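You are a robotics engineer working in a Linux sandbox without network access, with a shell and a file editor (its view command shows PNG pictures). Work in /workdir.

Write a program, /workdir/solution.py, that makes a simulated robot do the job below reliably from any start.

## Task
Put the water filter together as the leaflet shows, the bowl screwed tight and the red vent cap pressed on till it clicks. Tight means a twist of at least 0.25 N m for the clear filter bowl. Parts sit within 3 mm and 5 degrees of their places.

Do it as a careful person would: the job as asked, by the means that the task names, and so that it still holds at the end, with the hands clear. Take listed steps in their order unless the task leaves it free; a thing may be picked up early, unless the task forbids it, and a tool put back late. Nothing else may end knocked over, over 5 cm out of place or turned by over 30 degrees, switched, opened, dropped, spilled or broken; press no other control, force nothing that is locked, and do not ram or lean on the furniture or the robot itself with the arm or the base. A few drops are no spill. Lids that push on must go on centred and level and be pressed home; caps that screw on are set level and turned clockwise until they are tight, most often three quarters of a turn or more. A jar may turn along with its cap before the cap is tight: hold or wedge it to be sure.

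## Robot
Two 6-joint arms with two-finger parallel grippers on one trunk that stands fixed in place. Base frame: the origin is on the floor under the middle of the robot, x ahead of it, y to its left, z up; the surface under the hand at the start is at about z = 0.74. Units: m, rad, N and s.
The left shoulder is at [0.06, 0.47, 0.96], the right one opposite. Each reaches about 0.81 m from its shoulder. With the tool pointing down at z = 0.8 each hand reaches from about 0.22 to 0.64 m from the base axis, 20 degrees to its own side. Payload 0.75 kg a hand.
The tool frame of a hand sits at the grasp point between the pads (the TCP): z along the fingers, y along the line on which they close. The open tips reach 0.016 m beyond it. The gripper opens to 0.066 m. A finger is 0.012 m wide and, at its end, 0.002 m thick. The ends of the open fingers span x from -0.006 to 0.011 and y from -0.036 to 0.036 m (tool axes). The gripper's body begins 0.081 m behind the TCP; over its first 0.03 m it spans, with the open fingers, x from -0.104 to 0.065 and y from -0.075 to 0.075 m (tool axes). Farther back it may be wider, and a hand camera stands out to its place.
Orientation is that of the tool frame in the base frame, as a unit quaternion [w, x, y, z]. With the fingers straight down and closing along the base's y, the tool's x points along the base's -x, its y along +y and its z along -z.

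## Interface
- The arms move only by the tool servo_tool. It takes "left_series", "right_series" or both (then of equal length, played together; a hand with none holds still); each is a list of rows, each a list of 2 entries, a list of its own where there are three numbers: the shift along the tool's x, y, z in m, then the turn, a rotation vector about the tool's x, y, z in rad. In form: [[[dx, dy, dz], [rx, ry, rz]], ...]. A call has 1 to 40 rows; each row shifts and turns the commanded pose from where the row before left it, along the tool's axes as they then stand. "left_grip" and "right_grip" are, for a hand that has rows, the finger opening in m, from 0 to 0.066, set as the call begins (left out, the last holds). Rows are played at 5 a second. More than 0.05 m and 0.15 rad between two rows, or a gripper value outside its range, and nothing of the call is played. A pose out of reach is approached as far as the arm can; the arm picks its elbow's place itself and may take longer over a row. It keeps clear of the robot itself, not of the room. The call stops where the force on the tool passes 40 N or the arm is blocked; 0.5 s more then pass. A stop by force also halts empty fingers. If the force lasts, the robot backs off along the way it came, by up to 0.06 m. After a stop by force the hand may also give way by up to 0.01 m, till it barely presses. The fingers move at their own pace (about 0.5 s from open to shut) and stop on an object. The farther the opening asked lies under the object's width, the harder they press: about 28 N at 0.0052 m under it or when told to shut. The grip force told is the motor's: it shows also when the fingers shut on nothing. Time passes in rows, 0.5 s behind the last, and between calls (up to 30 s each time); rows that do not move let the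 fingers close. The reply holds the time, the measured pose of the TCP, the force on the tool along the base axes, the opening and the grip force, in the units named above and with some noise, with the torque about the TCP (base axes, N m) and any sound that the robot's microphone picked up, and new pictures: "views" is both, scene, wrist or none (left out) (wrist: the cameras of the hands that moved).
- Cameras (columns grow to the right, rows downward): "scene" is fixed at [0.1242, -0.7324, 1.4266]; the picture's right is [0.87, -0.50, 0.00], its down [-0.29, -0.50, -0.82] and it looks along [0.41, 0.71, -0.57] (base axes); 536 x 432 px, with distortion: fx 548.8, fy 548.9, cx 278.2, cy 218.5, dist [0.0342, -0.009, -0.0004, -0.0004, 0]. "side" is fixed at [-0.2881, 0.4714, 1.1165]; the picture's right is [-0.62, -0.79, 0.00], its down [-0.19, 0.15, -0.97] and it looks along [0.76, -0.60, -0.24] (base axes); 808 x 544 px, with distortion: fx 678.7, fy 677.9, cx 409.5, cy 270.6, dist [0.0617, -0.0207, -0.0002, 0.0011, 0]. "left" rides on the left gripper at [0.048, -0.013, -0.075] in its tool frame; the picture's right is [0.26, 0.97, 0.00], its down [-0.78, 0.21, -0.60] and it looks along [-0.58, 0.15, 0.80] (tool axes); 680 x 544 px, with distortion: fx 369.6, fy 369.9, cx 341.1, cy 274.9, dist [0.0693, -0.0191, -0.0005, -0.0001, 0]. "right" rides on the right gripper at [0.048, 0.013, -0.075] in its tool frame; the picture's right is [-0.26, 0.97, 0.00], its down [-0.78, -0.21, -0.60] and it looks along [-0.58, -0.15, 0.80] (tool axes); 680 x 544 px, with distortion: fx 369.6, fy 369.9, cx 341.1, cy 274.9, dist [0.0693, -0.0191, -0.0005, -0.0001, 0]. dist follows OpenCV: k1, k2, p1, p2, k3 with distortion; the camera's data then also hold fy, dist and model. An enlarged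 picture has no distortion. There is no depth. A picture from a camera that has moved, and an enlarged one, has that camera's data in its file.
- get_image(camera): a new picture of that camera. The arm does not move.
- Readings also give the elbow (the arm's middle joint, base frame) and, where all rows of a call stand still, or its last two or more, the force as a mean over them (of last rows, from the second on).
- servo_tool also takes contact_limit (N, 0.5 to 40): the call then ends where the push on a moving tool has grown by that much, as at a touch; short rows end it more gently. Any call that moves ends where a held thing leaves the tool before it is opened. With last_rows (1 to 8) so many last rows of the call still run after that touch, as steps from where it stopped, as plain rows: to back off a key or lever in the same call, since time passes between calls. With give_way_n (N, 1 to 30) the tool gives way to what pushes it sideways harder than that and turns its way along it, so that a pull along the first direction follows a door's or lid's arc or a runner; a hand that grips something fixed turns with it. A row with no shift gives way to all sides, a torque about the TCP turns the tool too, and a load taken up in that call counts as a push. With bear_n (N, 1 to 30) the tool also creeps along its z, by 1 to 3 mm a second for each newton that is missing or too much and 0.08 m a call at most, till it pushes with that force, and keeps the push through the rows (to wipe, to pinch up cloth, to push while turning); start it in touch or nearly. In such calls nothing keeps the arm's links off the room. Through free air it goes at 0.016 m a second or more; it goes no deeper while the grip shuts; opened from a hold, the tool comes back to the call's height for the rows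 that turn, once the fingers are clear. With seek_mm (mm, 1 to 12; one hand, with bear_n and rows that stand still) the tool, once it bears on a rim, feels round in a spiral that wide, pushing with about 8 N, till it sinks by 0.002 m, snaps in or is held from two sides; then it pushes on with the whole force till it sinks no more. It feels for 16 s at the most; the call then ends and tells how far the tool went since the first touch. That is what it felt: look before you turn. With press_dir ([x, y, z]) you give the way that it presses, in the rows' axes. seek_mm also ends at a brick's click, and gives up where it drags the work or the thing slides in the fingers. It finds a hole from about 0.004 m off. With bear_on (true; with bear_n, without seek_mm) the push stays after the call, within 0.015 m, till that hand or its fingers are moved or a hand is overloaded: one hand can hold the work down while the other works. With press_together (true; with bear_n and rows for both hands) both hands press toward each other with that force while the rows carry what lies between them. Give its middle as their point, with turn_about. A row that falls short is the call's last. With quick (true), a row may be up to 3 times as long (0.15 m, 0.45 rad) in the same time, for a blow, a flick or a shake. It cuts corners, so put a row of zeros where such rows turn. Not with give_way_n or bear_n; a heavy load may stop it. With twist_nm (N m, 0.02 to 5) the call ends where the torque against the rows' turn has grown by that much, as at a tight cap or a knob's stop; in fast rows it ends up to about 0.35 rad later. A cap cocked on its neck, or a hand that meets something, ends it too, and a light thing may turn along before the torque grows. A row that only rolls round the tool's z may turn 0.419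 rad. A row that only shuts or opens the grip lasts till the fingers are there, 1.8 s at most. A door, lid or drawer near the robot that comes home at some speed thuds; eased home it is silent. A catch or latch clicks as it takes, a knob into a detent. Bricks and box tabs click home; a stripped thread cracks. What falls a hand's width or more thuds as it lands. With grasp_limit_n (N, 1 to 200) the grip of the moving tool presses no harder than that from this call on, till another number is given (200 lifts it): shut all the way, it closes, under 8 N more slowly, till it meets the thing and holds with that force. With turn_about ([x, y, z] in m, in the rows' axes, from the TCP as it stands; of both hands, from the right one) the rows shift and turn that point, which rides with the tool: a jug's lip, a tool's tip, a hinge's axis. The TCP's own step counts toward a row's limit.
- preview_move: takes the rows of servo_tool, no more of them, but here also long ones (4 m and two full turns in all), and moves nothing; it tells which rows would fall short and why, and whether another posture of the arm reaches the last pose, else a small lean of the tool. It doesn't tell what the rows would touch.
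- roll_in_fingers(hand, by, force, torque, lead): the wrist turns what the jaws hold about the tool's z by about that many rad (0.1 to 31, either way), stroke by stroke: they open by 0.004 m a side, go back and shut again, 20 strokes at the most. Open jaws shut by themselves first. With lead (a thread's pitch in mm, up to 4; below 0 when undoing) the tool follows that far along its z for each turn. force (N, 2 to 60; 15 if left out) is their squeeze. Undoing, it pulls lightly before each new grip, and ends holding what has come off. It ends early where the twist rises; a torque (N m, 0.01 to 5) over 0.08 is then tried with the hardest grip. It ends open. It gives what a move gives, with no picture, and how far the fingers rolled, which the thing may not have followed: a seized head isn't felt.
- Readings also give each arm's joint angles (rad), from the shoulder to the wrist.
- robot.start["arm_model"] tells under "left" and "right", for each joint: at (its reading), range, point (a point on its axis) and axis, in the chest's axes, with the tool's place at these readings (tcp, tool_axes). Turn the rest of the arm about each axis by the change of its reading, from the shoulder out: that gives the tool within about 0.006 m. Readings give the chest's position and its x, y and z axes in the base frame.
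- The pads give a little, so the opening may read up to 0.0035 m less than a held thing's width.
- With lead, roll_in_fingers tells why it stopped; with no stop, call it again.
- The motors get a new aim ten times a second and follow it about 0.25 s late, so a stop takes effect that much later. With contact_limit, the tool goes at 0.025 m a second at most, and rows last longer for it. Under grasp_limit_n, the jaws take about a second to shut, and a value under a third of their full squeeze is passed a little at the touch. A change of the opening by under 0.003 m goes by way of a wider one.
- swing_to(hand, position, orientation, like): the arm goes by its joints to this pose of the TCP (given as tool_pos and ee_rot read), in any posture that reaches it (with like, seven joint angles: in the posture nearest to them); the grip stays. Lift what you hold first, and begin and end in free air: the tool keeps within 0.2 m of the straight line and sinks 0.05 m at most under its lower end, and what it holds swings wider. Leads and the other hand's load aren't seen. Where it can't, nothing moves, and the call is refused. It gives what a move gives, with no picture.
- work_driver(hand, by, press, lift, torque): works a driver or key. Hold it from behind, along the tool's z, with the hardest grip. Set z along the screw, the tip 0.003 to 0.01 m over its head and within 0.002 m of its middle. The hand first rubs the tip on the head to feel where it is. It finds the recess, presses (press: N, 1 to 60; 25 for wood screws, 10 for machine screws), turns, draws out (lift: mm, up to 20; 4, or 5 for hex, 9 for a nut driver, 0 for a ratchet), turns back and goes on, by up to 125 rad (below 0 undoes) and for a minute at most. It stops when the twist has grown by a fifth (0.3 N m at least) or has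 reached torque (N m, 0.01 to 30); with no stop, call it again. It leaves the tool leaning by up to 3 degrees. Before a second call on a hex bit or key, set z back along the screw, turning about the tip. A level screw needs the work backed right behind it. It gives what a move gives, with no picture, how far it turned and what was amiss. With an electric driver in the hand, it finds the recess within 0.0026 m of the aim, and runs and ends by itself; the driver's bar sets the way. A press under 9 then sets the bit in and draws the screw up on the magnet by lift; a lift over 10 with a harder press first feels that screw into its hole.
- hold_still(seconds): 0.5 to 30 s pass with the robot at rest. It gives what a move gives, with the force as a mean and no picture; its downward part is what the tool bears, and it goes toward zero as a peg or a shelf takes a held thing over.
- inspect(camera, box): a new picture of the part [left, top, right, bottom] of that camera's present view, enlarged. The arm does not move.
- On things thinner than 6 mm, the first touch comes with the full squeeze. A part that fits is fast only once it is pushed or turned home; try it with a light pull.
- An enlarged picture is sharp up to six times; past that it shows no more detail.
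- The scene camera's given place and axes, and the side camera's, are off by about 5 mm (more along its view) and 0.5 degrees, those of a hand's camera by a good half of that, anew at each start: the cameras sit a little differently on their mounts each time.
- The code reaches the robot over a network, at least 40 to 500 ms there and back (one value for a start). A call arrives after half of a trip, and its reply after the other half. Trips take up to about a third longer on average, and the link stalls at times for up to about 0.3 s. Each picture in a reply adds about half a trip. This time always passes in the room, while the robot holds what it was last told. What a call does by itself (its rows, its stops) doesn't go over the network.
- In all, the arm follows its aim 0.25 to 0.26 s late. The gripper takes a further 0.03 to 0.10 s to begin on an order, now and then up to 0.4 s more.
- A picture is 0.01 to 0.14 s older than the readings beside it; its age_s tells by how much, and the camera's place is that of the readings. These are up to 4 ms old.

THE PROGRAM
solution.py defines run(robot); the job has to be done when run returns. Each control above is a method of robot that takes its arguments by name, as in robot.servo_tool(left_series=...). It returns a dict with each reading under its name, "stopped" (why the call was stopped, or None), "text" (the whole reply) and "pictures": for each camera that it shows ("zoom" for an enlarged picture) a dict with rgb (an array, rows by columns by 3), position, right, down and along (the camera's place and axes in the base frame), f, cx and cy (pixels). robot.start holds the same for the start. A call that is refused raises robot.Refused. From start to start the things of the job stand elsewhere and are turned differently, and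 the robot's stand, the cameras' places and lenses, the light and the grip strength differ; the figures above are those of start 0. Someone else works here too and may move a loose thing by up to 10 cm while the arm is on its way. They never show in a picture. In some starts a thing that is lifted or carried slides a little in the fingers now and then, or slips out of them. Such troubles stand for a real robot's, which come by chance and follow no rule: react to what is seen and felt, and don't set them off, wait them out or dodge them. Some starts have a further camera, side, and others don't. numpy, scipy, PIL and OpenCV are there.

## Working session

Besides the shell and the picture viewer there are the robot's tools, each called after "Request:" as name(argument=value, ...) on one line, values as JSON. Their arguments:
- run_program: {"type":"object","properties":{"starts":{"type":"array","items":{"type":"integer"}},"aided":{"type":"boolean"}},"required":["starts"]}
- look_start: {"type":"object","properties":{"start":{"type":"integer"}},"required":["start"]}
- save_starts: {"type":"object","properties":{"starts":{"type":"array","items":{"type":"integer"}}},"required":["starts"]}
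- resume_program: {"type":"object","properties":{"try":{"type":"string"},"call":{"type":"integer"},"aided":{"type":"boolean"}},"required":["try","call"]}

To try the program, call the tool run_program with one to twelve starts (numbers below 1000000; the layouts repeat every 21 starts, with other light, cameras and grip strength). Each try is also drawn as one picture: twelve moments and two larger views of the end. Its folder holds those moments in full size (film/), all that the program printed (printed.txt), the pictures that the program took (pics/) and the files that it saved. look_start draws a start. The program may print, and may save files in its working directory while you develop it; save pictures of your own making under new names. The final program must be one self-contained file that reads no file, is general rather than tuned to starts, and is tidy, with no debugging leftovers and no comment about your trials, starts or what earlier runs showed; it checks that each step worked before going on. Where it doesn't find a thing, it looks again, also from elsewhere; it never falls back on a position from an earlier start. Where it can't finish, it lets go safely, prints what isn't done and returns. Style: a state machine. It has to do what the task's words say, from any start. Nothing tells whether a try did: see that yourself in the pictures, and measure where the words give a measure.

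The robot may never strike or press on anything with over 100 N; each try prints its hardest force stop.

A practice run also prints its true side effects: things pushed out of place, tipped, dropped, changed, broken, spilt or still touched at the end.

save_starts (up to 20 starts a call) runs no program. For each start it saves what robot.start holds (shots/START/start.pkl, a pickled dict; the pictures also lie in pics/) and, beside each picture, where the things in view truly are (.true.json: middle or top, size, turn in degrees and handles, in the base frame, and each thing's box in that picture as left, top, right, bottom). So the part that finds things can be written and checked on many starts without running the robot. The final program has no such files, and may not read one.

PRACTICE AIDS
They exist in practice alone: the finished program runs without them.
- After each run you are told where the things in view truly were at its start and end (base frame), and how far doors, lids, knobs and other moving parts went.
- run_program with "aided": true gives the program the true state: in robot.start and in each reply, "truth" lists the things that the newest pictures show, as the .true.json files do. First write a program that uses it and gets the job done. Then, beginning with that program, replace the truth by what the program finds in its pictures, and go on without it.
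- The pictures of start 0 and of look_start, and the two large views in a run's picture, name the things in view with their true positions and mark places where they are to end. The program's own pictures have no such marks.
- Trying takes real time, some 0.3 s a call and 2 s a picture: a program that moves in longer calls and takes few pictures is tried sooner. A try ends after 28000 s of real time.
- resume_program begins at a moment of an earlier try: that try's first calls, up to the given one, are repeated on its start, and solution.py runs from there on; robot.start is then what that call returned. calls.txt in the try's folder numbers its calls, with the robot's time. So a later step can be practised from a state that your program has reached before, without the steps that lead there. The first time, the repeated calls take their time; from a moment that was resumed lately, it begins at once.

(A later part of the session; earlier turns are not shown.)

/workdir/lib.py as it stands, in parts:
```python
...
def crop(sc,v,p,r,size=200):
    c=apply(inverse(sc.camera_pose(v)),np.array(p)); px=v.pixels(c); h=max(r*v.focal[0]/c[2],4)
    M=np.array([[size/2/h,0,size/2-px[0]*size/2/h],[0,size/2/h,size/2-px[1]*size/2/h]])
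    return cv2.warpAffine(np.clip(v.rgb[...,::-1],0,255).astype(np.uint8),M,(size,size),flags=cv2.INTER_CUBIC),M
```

Request:
run_program(starts=[500042,500043,500044,500045,500046,500047,500048,500049,500050,500051])

```text
start 500042: the program ran to its end; ended at 629 s after 247 calls; force stops 0; side effects: none; picture: runs/070_start500042/film.png
truly, at the start (base frame, m): black seal ring middle [0.432, 0.184, 0.744], turned -42.0 degrees; yellow softener cartridge middle [0.324, -0.122, 0.764], turned -82.0 degrees; green carbon cartridge middle [0.467, -0.082, 0.756], turned 147.0 degrees; clear filter bowl middle [0.377, -0.019, 0.799], turned -121.0 degrees; red vent cap middle [0.523, 0.257, 0.748], turned 164.0 degrees
truly, at the end (base frame, m): black seal ring middle [0.52, 0.05, 0.774], turned -66.0 degrees; yellow softener cartridge middle [0.521, 0.05, 0.817], turned -96.0 degrees; green carbon cartridge middle [0.52, 0.051, 0.857], turned 129.0 degrees; clear filter bowl middle [0.52, 0.05, 0.838], turned -100.0 degrees; red vent cap middle [0.52, 0.05, 0.896], turned 169.0 degrees
Fitted: black seal ring.
Fitted: yellow softener cartridge.
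Fitted: green carbon cartridge.
Fitted: clear filter bowl.
Fitted: red vent cap.
The filter is put together.

start 500043: the program ran to its end; ended at 540 s after 243 calls; force stops 0; side effects: none; picture: runs/070_start500043/film.png
truly, at the start (base frame, m): black seal ring middle [0.33, 0.097, 0.744], turned 31.0 degrees; yellow softener cartridge middle [0.38, -0.209, 0.764], turned 37.0 degrees; green carbon cartridge middle [0.582, 0.198, 0.756], turned -140.0 degrees; clear filter bowl middle [0.517, -0.172, 0.799], turned 58.0 degrees; red vent cap middle [0.418, -0.014, 0.748], turned 61.0 degrees
truly, at the end (base frame, m): black seal ring middle [0.52, 0.05, 0.774], turned 21.0 degrees; yellow softener cartridge middle [0.52, 0.051, 0.817], turned 47.0 degrees; green carbon cartridge middle [0.52, 0.049, 0.857], turned -154.0 degrees; clear filter bowl middle [0.52, 0.05, 0.838], turned 88.0 degrees; red vent cap middle [0.52, 0.05, 0.896], turned 72.0 degrees
Fitted: black seal ring.
Fitted: yellow softener cartridge.
Fitted: green carbon cartridge.
Fitted: clear filter bowl.
Fitted: red vent cap.
The filter is put together.

start 500044: the program ran to its end; ended at 1122 s after 493 calls; force stops 0; side effects: none; picture: runs/070_start500044/film.png
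truly, at the start (base frame, m): black seal ring middle [0.422, 0.238, 0.744], turned 117.0 degrees; yellow softener cartridge middle [0.451, 0.022, 0.764], turned 160.0 degrees; green carbon cartridge middle [0.55, 0.324, 0.756], turned -21.0 degrees; clear filter bowl middle [0.583, -0.17, 0.799], turned -67.0 degrees; red vent cap middle [0.614, 0.096, 0.748], turned -173.0 degrees
truly, at the end (base frame, m): black seal ring middle [0.52, 0.15, 0.774], turned 88.0 degrees; yellow softener cartridge middle [0.519, 0.15, 0.817], turned 170.0 degrees; green carbon cartridge middle [0.519, 0.15, 0.857], turned -63.0 degrees; clear filter bowl middle [0.52, 0.15, 0.838], turned 83.0 degrees; red vent cap middle [0.52, 0.15, 0.896], turned 178.0 degrees
Fitted: black seal ring.
Fitted: yellow softener cartridge.
Fitted: green carbon cartridge.
Setback: the clear filter bowl has slid in the fingers.
Setback: the clear filter bowl has slid in the fingers.
Setback: the clear filter bowl is not to be seen.
Fitted: clear filter bowl.
Fitted: red vent cap.
The filter is put together.

start 500045: the program ran to its end; ended at 577 s after 266 calls; force stops 0; side effects: none; picture: runs/070_start500045/film.png
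truly, at the start (base frame, m): black seal ring middle [0.358, -0.038, 0.744], turned 62.0 degrees; yellow softener cartridge middle [0.469, 0.087, 0.764], turned 117.0 degrees; green carbon cartridge middle [0.681, 0.184, 0.756], turned 126.0 degrees; clear filter bowl middle [0.401, -0.265, 0.799], turned 39.0 degrees; red vent cap middle [0.47, 0.287, 0.748], turned -17.0 degrees
truly, at the end (base frame, m): black seal ring middle [0.52, -0.049, 0.774], turned 87.0 degrees; yellow softener cartridge middle [0.52, -0.05, 0.817], turned 106.0 degrees; green carbon cartridge middle [0.521, -0.05, 0.857], turned 117.0 degrees; clear filter bowl middle [0.52, -0.05, 0.838], turned 21.0 degrees; red vent cap middle [0.52, -0.05, 0.896], turned -37.0 degrees; leaflet middle [0.671, -0.114, 0.873], turned -97.0 degrees
Fitted: black seal ring.
Fitted: yellow softener cartridge.
Fitted: green carbon cartridge.
Fitted: clear filter bowl.
Fitted: red vent cap.
The filter is put together.

start 500046: the program ran to its end; ended at 1072 s after 474 calls; force stops 0; side effects: none; picture: runs/070_start500046/film.png
truly, at the start (base frame, m): black seal ring middle [0.573, -0.16, 0.744], turned -58.0 degrees; yellow softener cartridge middle [0.409, -0.289, 0.764], turned 6.0 degrees; green carbon cartridge middle [0.441, 0.009, 0.756], turned -85.0 degrees; clear filter bowl middle [0.472, -0.191, 0.799], turned 100.0 degrees; red vent cap middle [0.493, 0.228, 0.748], turned -134.0 degrees
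truly, at the end (base frame, m): black seal ring middle [0.52, -0.051, 0.774], turned -113.0 degrees; yellow softener cartridge middle [0.52, -0.051, 0.817], turned -2.0 degrees; green carbon cartridge middle [0.52, -0.051, 0.857], turned -72.0 degrees; clear filter bowl middle [0.52, -0.05, 0.838], turned 113.0 degrees; red vent cap middle [0.52, -0.05, 0.896], turned -152.0 degrees
Setback: the black seal ring is not where it was.
Setback: the black seal ring is not seen in its place.
Fitted: black seal ring.
Setback: the yellow softener cartridge has slid in the fingers.
Fitted: yellow softener cartridge.
Fitted: green carbon cartridge.
Setback: the clear filter bowl does not go on.
Setback: the clear filter bowl has slid in the fingers.
Setback: the clear filter bowl stands elsewhere than was planned for.
Fitted: clear filter bowl.
Fitted: red vent cap.
The filter is put together.

start 500047: the program ran to its end; ended at 665 s after 256 calls; force stops 0; side effects: none; picture: runs/070_start500047/film.png
truly, at the start (base frame, m): black seal ring middle [0.461, 0.327, 0.744], turned -18.0 degrees; yellow softener cartridge middle [0.427, -0.107, 0.764], turned 137.0 degrees; green carbon cartridge middle [0.468, 0.158, 0.756], turned 179.0 degrees; clear filter bowl middle [0.432, 0.074, 0.799], turned -21.0 degrees; red vent cap middle [0.496, 0.227, 0.748], turned -68.0 degrees
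truly, at the end (base frame, m): black seal ring middle [0.52, 0.05, 0.774], turned -80.0 degrees; yellow softener cartridge middle [0.52, 0.05, 0.817], turned 163.0 degrees; green carbon cartridge middle [0.52, 0.049, 0.857], turned -163.0 degrees; clear filter bowl middle [0.52, 0.05, 0.838], turned -1.0 degrees; red vent cap middle [0.52, 0.05, 0.896], turned -59.0 degrees
Fitted: black seal ring.
Fitted: yellow softener cartridge.
Fitted: green carbon cartridge.
Fitted: clear filter bowl.
Fitted: red vent cap.
The filter is put together.

start 500048: the program ran to its end; ended at 655 s after 251 calls; force stops 0; side effects: none; picture: runs/070_start500048/film.png
truly, at the start (base frame, m): black seal ring middle [0.488, -0.241, 0.744], turned 62.0 degrees; yellow softener cartridge middle [0.488, -0.122, 0.764], turned -47.0 degrees; green carbon cartridge middle [0.535, 0.265, 0.756], turned -67.0 degrees; clear filter bowl middle [0.592, -0.366, 0.799], turned 95.0 degrees; red vent cap middle [0.476, 0.079, 0.748], turned 71.0 degrees
truly, at the end (base frame, m): black seal ring middle [0.52, -0.05, 0.774], turned 56.0 degrees; yellow softener cartridge middle [0.52, -0.05, 0.817], turned -31.0 degrees; green carbon cartridge middle [0.521, -0.05, 0.857], turned -108.0 degrees; clear filter bowl middle [0.52, -0.05, 0.838], turned 140.0 degrees; red vent cap middle [0.52, -0.05, 0.896], turned 69.0 degrees
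Fitted: black seal ring.
Fitted: yellow softener cartridge.
Fitted: green carbon cartridge.
Fitted: clear filter bowl.
Fitted: red vent cap.
The filter is put together.

start 500049: the program ran to its end; ended at 644 s after 254 calls; force stops 0; side effects: none; picture: runs/070_start500049/film.png
truly, at the start (base frame, m): black seal ring middle [0.41, 0.043, 0.744], turned 43.0 degrees; yellow softener cartridge middle [0.323, -0.183, 0.764], turned -107.0 degrees; green carbon cartridge middle [0.514, -0.129, 0.756], turned 73.0 degrees; clear filter bowl middle [0.393, -0.371, 0.799], turned -53.0 degrees; red vent cap middle [0.481, -0.33, 0.748], turned 115.0 degrees; leaflet middle [0.679, -0.423, 0.873], turned -149.0 degrees
truly, at the end (base frame, m): black seal ring middle [0.474, -0.262, 0.774], turned 22.0 degrees; yellow softener cartridge middle [0.474, -0.262, 0.817], turned -98.0 degrees; green carbon cartridge middle [0.474, -0.261, 0.857], turned 55.0 degrees; clear filter bowl middle [0.474, -0.262, 0.838], turned -51.0 degrees; red vent cap middle [0.474, -0.262, 0.896], turned 16.0 degrees
Fitted: black seal ring.
Setback: the yellow softener cartridge is not where it was.
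Fitted: yellow softener cartridge.
Fitted: green carbon cartridge.
Fitted: clear filter bowl.
Fitted: red vent cap.
The filter is put together.

start 500050: the program ran to its end; ended at 818 s after 302 calls; force stops 0; side effects: none; picture: runs/070_start500050/film.png
truly, at the start (base frame, m): black seal ring middle [0.313, 0.008, 0.744], turned 14.0 degrees; yellow softener cartridge middle [0.355, -0.157, 0.764], turned -163.0 degrees; green carbon cartridge middle [0.596, 0.152, 0.756], turned -69.0 degrees; clear filter bowl middle [0.518, -0.168, 0.799], turned 165.0 degrees; red vent cap middle [0.618, 0.291, 0.748], turned 16.0 degrees
truly, at the end (base frame, m): black seal ring middle [0.52, 0.05, 0.774], turned -4.0 degrees; yellow softener cartridge middle [0.52, 0.05, 0.817], turned -159.0 degrees; green carbon cartridge middle [0.52, 0.049, 0.857], turned -81.0 degrees; clear filter bowl middle [0.52, 0.05, 0.838], turned 122.0 degrees; red vent cap middle [0.52, 0.05, 0.896], turned -8.0 degrees
Fitted: black seal ring.
Setback: the yellow softener cartridge is not where it was.
Fitted: yellow softener cartridge.
Fitted: green carbon cartridge.
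Fitted: clear filter bowl.
Fitted: red vent cap.
The filter is put together.

start 500051: the program ran to its end; ended at 635 s after 272 calls; force stops 0; side effects: none; picture: runs/070_start500051/film.png
truly, at the start (base frame, m): black seal ring middle [0.364, 0.28, 0.744], turned -164.0 degrees; yellow softener cartridge middle [0.51, -0.134, 0.764], turned -72.0 degrees; green carbon cartridge middle [0.351, 0.114, 0.756], turned 62.0 degrees; clear filter bowl middle [0.318, -0.17, 0.799], turned 70.0 degrees; red vent cap middle [0.545, 0.287, 0.748], turned 36.0 degrees; leaflet middle [0.687, 0.138, 0.873], turned -89.0 degrees
truly, at the end (base frame, m): black seal ring middle [0.52, 0.05, 0.774], turned 168.0 degrees; yellow softener cartridge middle [0.52, 0.051, 0.817], turned -86.0 degrees; green carbon cartridge middle [0.52, 0.05, 0.857], turned 32.0 degrees; clear filter bowl middle [0.52, 0.05, 0.838], turned 89.0 degrees; red vent cap middle [0.52, 0.05, 0.896], turned -7.0 degrees; leaflet middle [0.687, 0.138, 0.873], turned -89.0 degrees
Fitted: black seal ring.
Fitted: yellow softener cartridge.
Setback: the green carbon cartridge is not where it was.
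Fitted: green carbon cartridge.
Fitted: clear filter bowl.
Fitted: red vent cap.
The filter is put together.
```

View /workdir/runs/070_start500044/film.png

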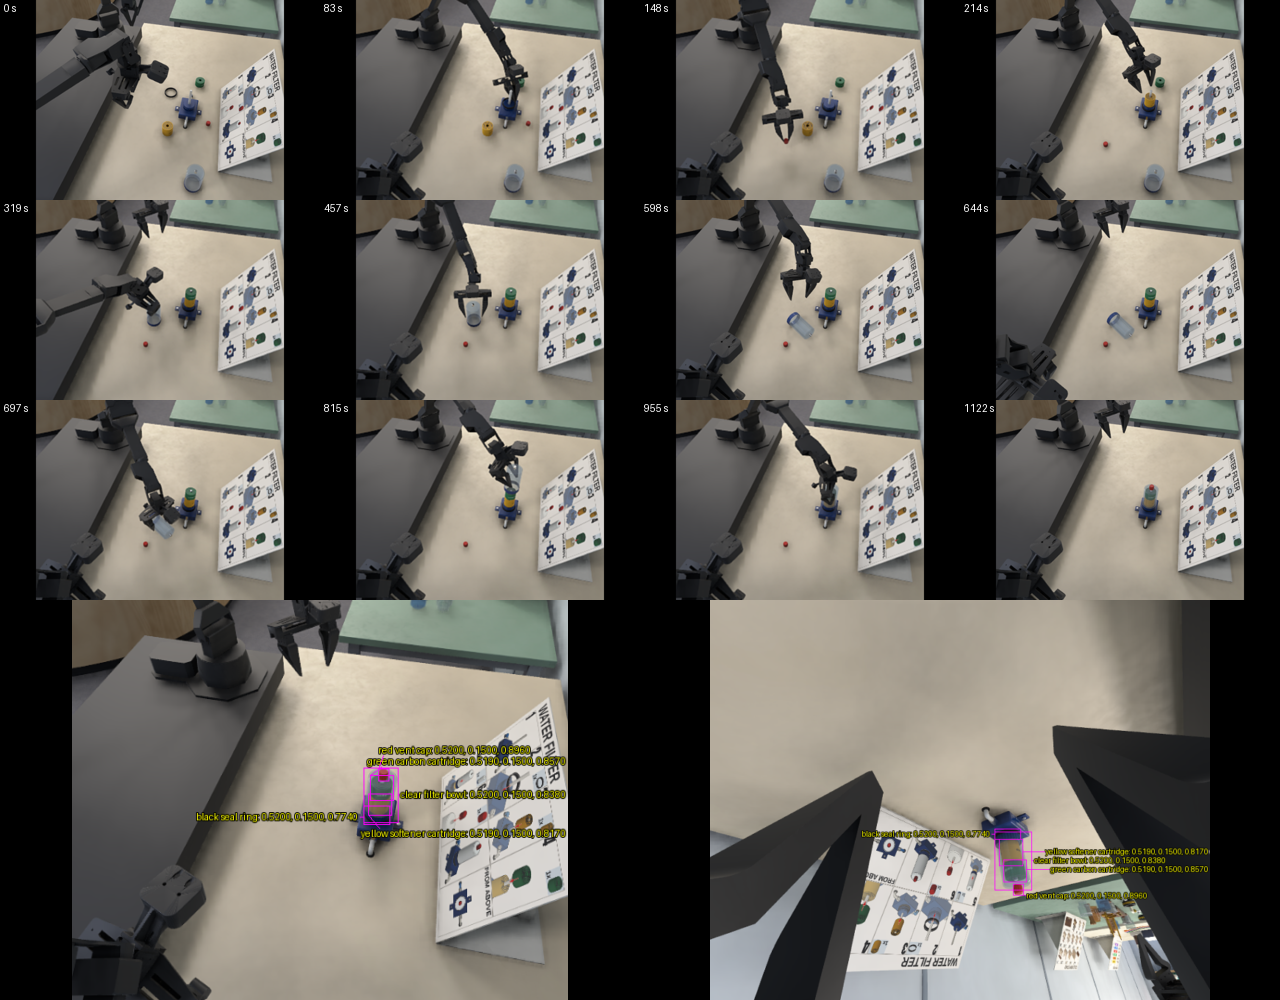

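View /workdir/runs/070_start500046/film.png

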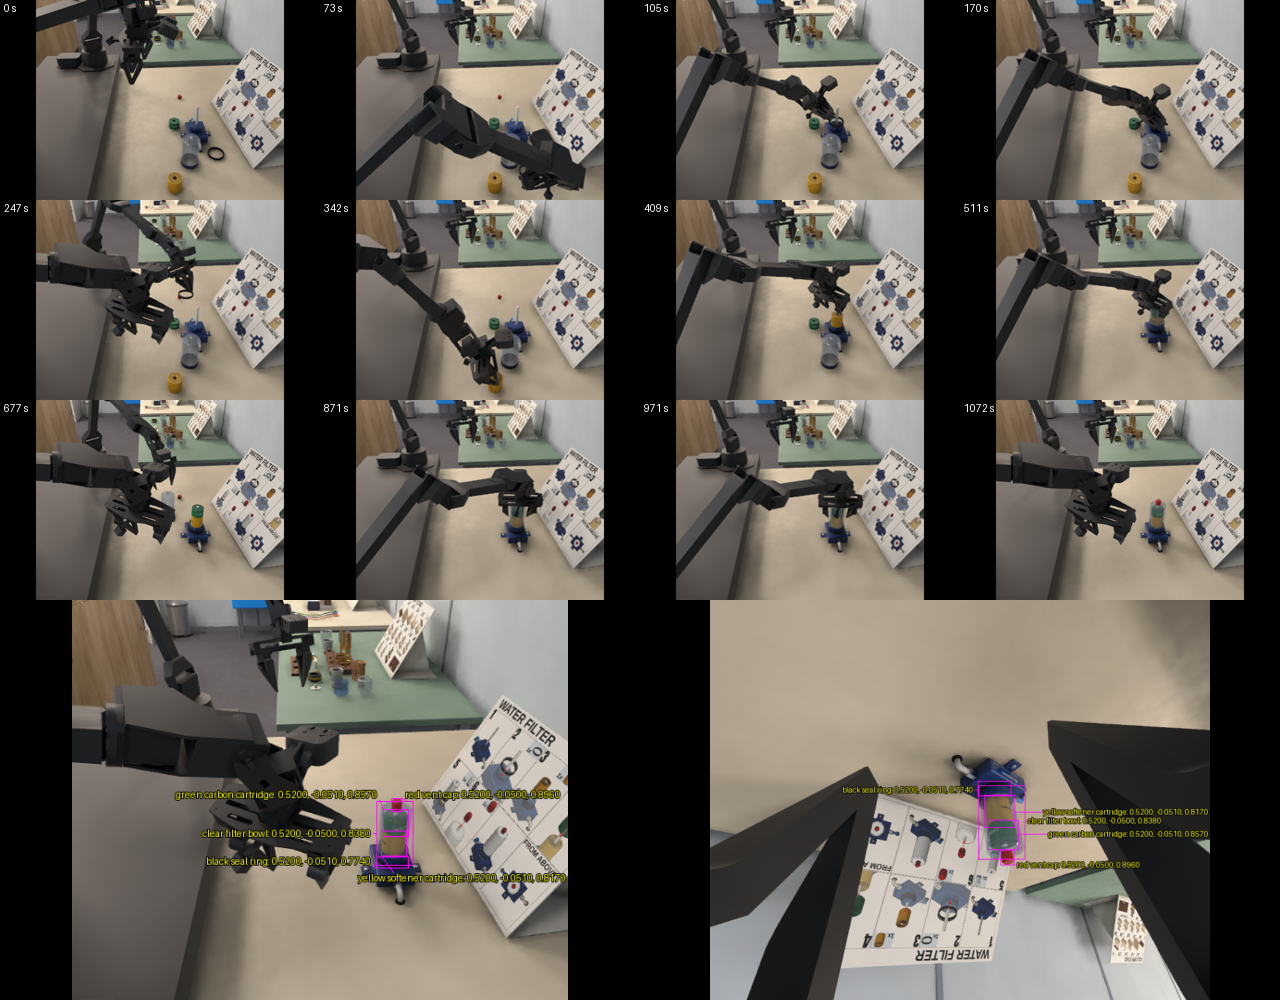

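```bash
cd /workdir && ls runs/070_start500044 && cat runs/070_start500044/printed.txt
```

```text
calls.txt
film
film.png
pics
printed.txt
solution.py
Fitted: black seal ring.
Fitted: yellow softener cartridge.
Fitted: green carbon cartridge.
Setback: the clear filter bowl has slid in the fingers.
Setback: the clear filter bowl has slid in the fingers.
Setback: the clear filter bowl is not to be seen.
Fitted: clear filter bowl.
Fitted: red vent cap.
The filter is put together.
```

```bash
cd /workdir && head -c 1500 runs/070_start500044/calls.txt; echo; for d in runs/069_start* runs/070_start*; do echo "$d thud=$(grep -ci thud $d/calls.txt) snap=$(grep -ci snap $d/calls.txt) pop=$(grep -ci 'pop' $d/calls.txt) crack=$(grep -ci crack $d/calls.txt) setbacks=$(grep -c Setback $d/printed.txt)"; done; ls runs/070_start500044/film; cmp runs/070_start500051/solution.py solution.py && echo identical
python3 - <<'E'
from PIL import Image, ImageDraw
ims=[]
for s in range(500042,500052):
    im=Image.open(f'runs/070_start{s}/film.png').convert('RGB')
    c=im.crop((72,600,568,1000)).resize((397,320))
    ImageDraw.Draw(c).text((5,5),str(s),fill=(255,255,0))
    ims.append(c)
M=Image.new('RGB',(397*4,320*3))
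for i,c in enumerate(ims): M.paste(c,((i%4)*397,(i//4)*320))
M.save('tmp/final_ends.png')
E
```

```text
1 1.3 s swing_to
2 3.9 s servo_tool
3 4.7 s swing_to
4 8.2 s servo_tool
5 9.0 s servo_tool
6 9.9 s servo_tool
7 42.3 s servo_tool
8 45.8 s servo_tool
9 46.6 s servo_tool
10 49.8 s servo_tool
11 50.6 s servo_tool
12 53.5 s servo_tool
13 56.1 s servo_tool
14 58.8 s servo_tool
15 60.0 s servo_tool
16 61.8 s servo_tool
17 62.6 s servo_tool
18 66.4 s servo_tool
19 67.2 s servo_tool
20 70.3 s servo_tool
21 71.1 s servo_tool
22 71.7 s inspect
23 75.8 s servo_tool
24 76.6 s servo_tool
25 77.3 s inspect
26 80.0 s servo_tool
27 83.0 s servo_tool
28 83.8 s servo_tool
29 84.6 s inspect
30 86.6 s servo_tool
31 87.6 s servo_tool
32 89.8 s servo_tool
33 90.6 s servo_tool
34 90.9 s inspect
35 91.8 s get_image
36 92.6 s servo_tool
37 93.6 s servo_tool
38 93.7 s get_image
39 118.0 s servo_tool
40 118.8 s servo_tool
41 121.4 s servo_tool
42 122.2 s servo_tool
43 125.6 s servo_tool
44 128.0 s servo_tool
45 130.4 s servo_tool
46 133.1 s servo_tool
47 135.7 s servo_tool
48 136.9 s servo_tool
49 138.7 s servo_tool
50 139.5 s servo_tool
51 147.6 s servo_tool
52 148.4 s servo_tool
53 148.7 s inspect
54 153.9 s servo_tool
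55 155.9 s servo_tool
56 157.3 s servo_tool
57 158.3 s servo_tool
58 160.8 s servo_tool
59 161.6 s servo_tool
60 161.9 s get_image
61 162.8 s servo_tool
62 163.7 s servo_tool
63 164.0 s get_image
64 170.7 s servo_tool
65 171.5 s servo_tool
66 174.6 s servo_tool
67 175.4 s servo_tool
68 178.4 s servo_tool
69 180.1 s servo_tool
70 181.9 s servo_tool
71 182.7 s servo_tool
72 185.7 s ser
runs/069_start500031 thud=0 snap=0 pop=0 crack=0 setbacks=0
runs/069_start500032 thud=0 snap=0 pop=0 crack=0 setbacks=0
runs/069_start500033 thud=0 snap=0 pop=0 crack=0 setbacks=0
runs/069_start500034 thud=0 snap=0 pop=0 crack=0 setbacks=0
runs/069_start500035 thud=0 snap=0 pop=0 crack=0 setbacks=1
runs/069_start500036 thud=0 snap=0 pop=0 crack=0 setbacks=0
runs/069_start500037 thud=0 snap=0 pop=0 crack=0 setbacks=0
runs/069_start500038 thud=0 snap=0 pop=0 crack=0 setbacks=0
runs/069_start500039 thud=0 snap=0 pop=0 crack=0 setbacks=0
runs/069_start500040 thud=0 snap=0 pop=0 crack=0 setbacks=1
runs/069_start500041 thud=0 snap=0 pop=0 crack=0 setbacks=1
runs/070_start500042 thud=0 snap=0 pop=0 crack=0 setbacks=0
runs/070_start500043 thud=0 snap=0 pop=0 crack=0 setbacks=0
runs/070_start500044 thud=0 snap=0 pop=0 crack=0 setbacks=3
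runs/070_start500045 thud=0 snap=0 pop=0 crack=0 setbacks=0
runs/070_start500046 thud=0 snap=0 pop=0 crack=0 setbacks=6
runs/070_start500047 thud=0 snap=0 pop=0 crack=0 setbacks=0
runs/070_start500048 thud=0 snap=0 pop=0 crack=0 setbacks=0
runs/070_start500049 thud=0 snap=0 pop=0 crack=0 setbacks=1
runs/070_start500050 thud=0 snap=0 pop=0 crack=0 setbacks=1
runs/070_start500051 thud=0 snap=0 pop=0 crack=0 setbacks=1
00_0s.png
01_83s.png
02_148s.png
03_214s.png
04_319s.png
05_457s.png
06_598s.png
07_644s.png
08_697s.png
09_815s.png
10_955s.png
11_1122s.png
identical
```

View /workdir/tmp/final_ends.png

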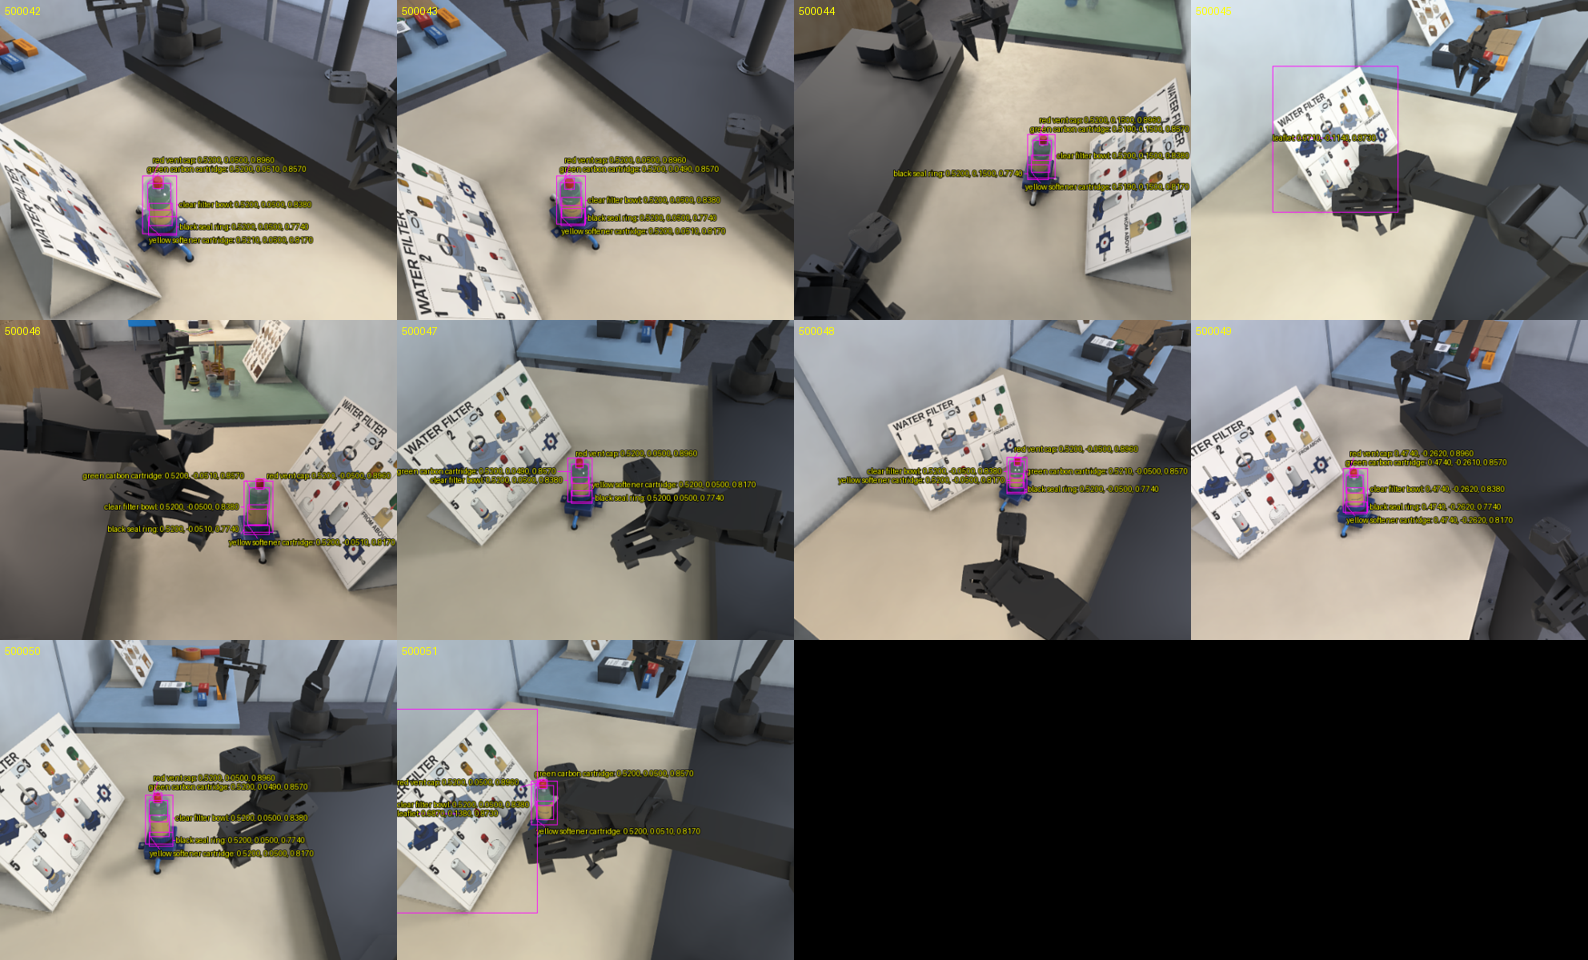

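```bash
cd /workdir; grep -n -i "snap\|TIGHT\|twist" solution.py | head -50; awk '/def tighten/,/def press_cap|def click/' solution.py | head -120
```

```text
1112:        """How far the tool turns about the vertical for each N m of twist."""
1552:    """The easiest long stroke round the bowl on its neck. The more upright the hand, the more twist its grip passes on."""
1755:TIGHT_TWIST, AIMED_TWIST = 0.25, 0.38
1770:        self.turned = self.twist = 0.0
1809:    def snapped(self):
1810:        """Whether the cap was heard to snap on, and has not been heard to pop off since."""
1812:        return max(heard.rfind("snap"), heard.rfind("click")) > heard.rfind("pop")
2121:        self.turned = self.twist = 0.0
2173:            short = self.turn_bowl(self.grip_bowl(), angles, sink=0.003, twist_nm=AIMED_TWIST)
2175:        return self.tighten
2177:    def tighten(self):
2178:        """Turn on in small steps. The soft joints act as a spring: how far the hand falls short measures the twist."""
2181:            start, twists = self.grip_bowl(), [0.0]
2186:                twists.append(short / self.arm.give())
2187:                self.twist = max(self.twist, np.mean(twists[-2:]))
2188:                if self.twist > AIMED_TWIST:
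2191:            if self.twist > AIMED_TWIST:
2193:            if max(twists) < 0.5 * TIGHT_TWIST and self.turned < THREAD_LENGTH - 20 * DEG:
2195:        if self.twist < TIGHT_TWIST:
2196:            raise Trouble("the bowl turns without getting tight")
2203:            if not self.snapped():
2208:        if not self.snapped():
2222:        if self.plan.name == "cap" and not self.snapped():
2285:        if self.stands_at(name, SEATS[name]) and {"bowl": self.twist >= TIGHT_TWIST, "cap": self.snapped()}.get(name, True):
2294:        self.twist = 0.0
    def tighten(self):
        """Turn on in small steps. The soft joints act as a spring: how far the hand falls short measures the twist."""
        self.reach_round_bowl(plan_strokes(self.scene, 12.0, 45 * DEG))
        for _ in range(8):
            start, twists = self.grip_bowl(), [0.0]
            for angle in np.arange(4 * DEG, self.plan.pick_azimuth - self.plan.place_azimuth, 4 * DEG):
                short = self.turn_bowl(start, [angle - 2 * DEG, angle])
                if not self.arm.synced:
                    break
                twists.append(short / self.arm.give())
                self.twist = max(self.twist, np.mean(twists[-2:]))
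                if self.twist > AIMED_TWIST:
                    break
            self.release_bowl()
            if self.twist > AIMED_TWIST:
                break
            if max(twists) < 0.5 * TIGHT_TWIST and self.turned < THREAD_LENGTH - 20 * DEG:
                return self.screw
        if self.twist < TIGHT_TWIST:
            raise Trouble("the bowl turns without getting tight")
        self.leave_on_head(SEATS["bowl"])
        return self.check

    def press_cap(self):
```

View /workdir/runs/070_start500045/film.png

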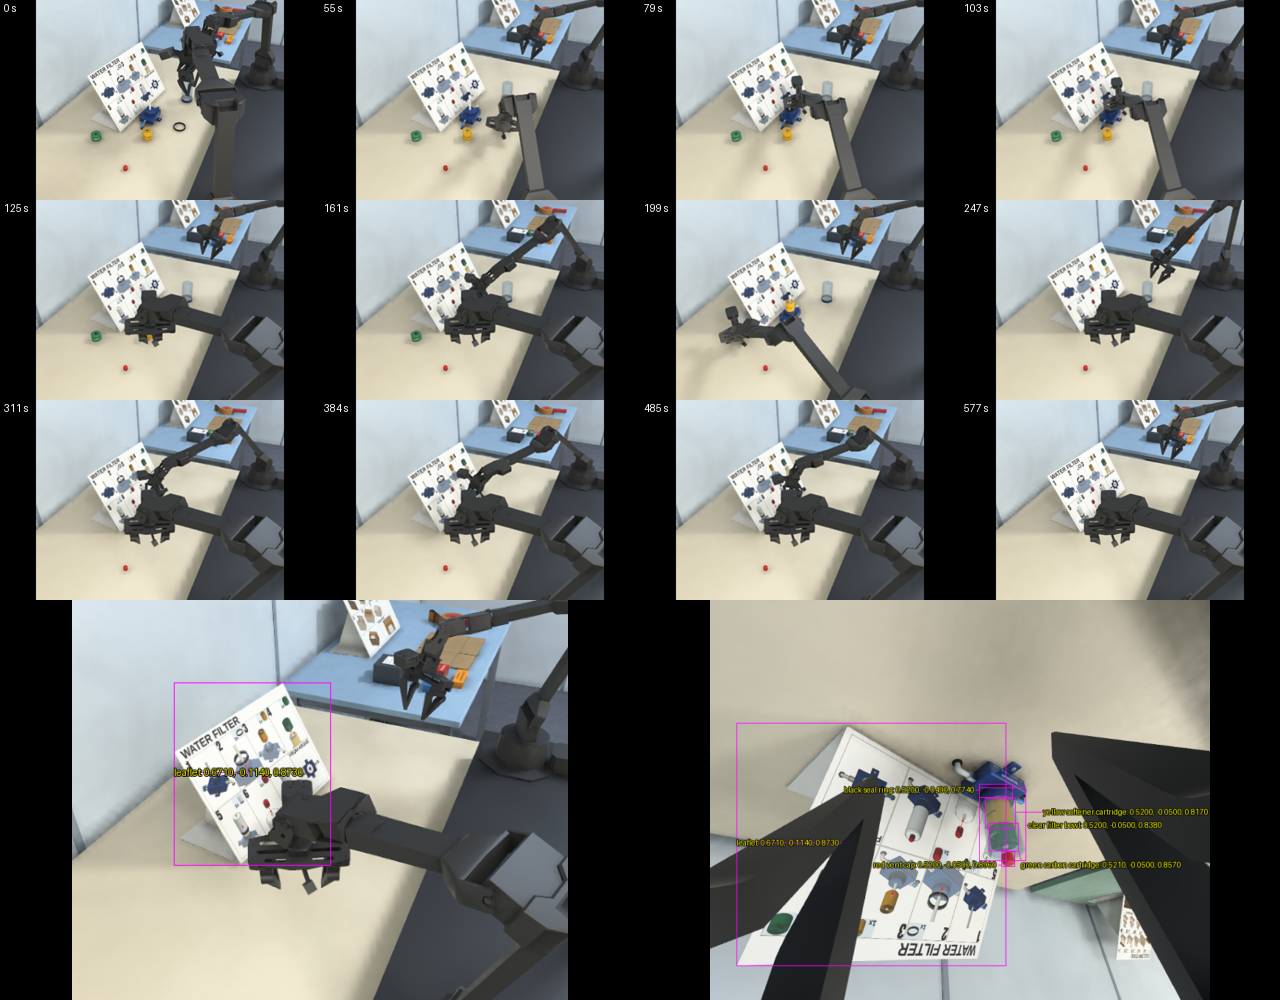

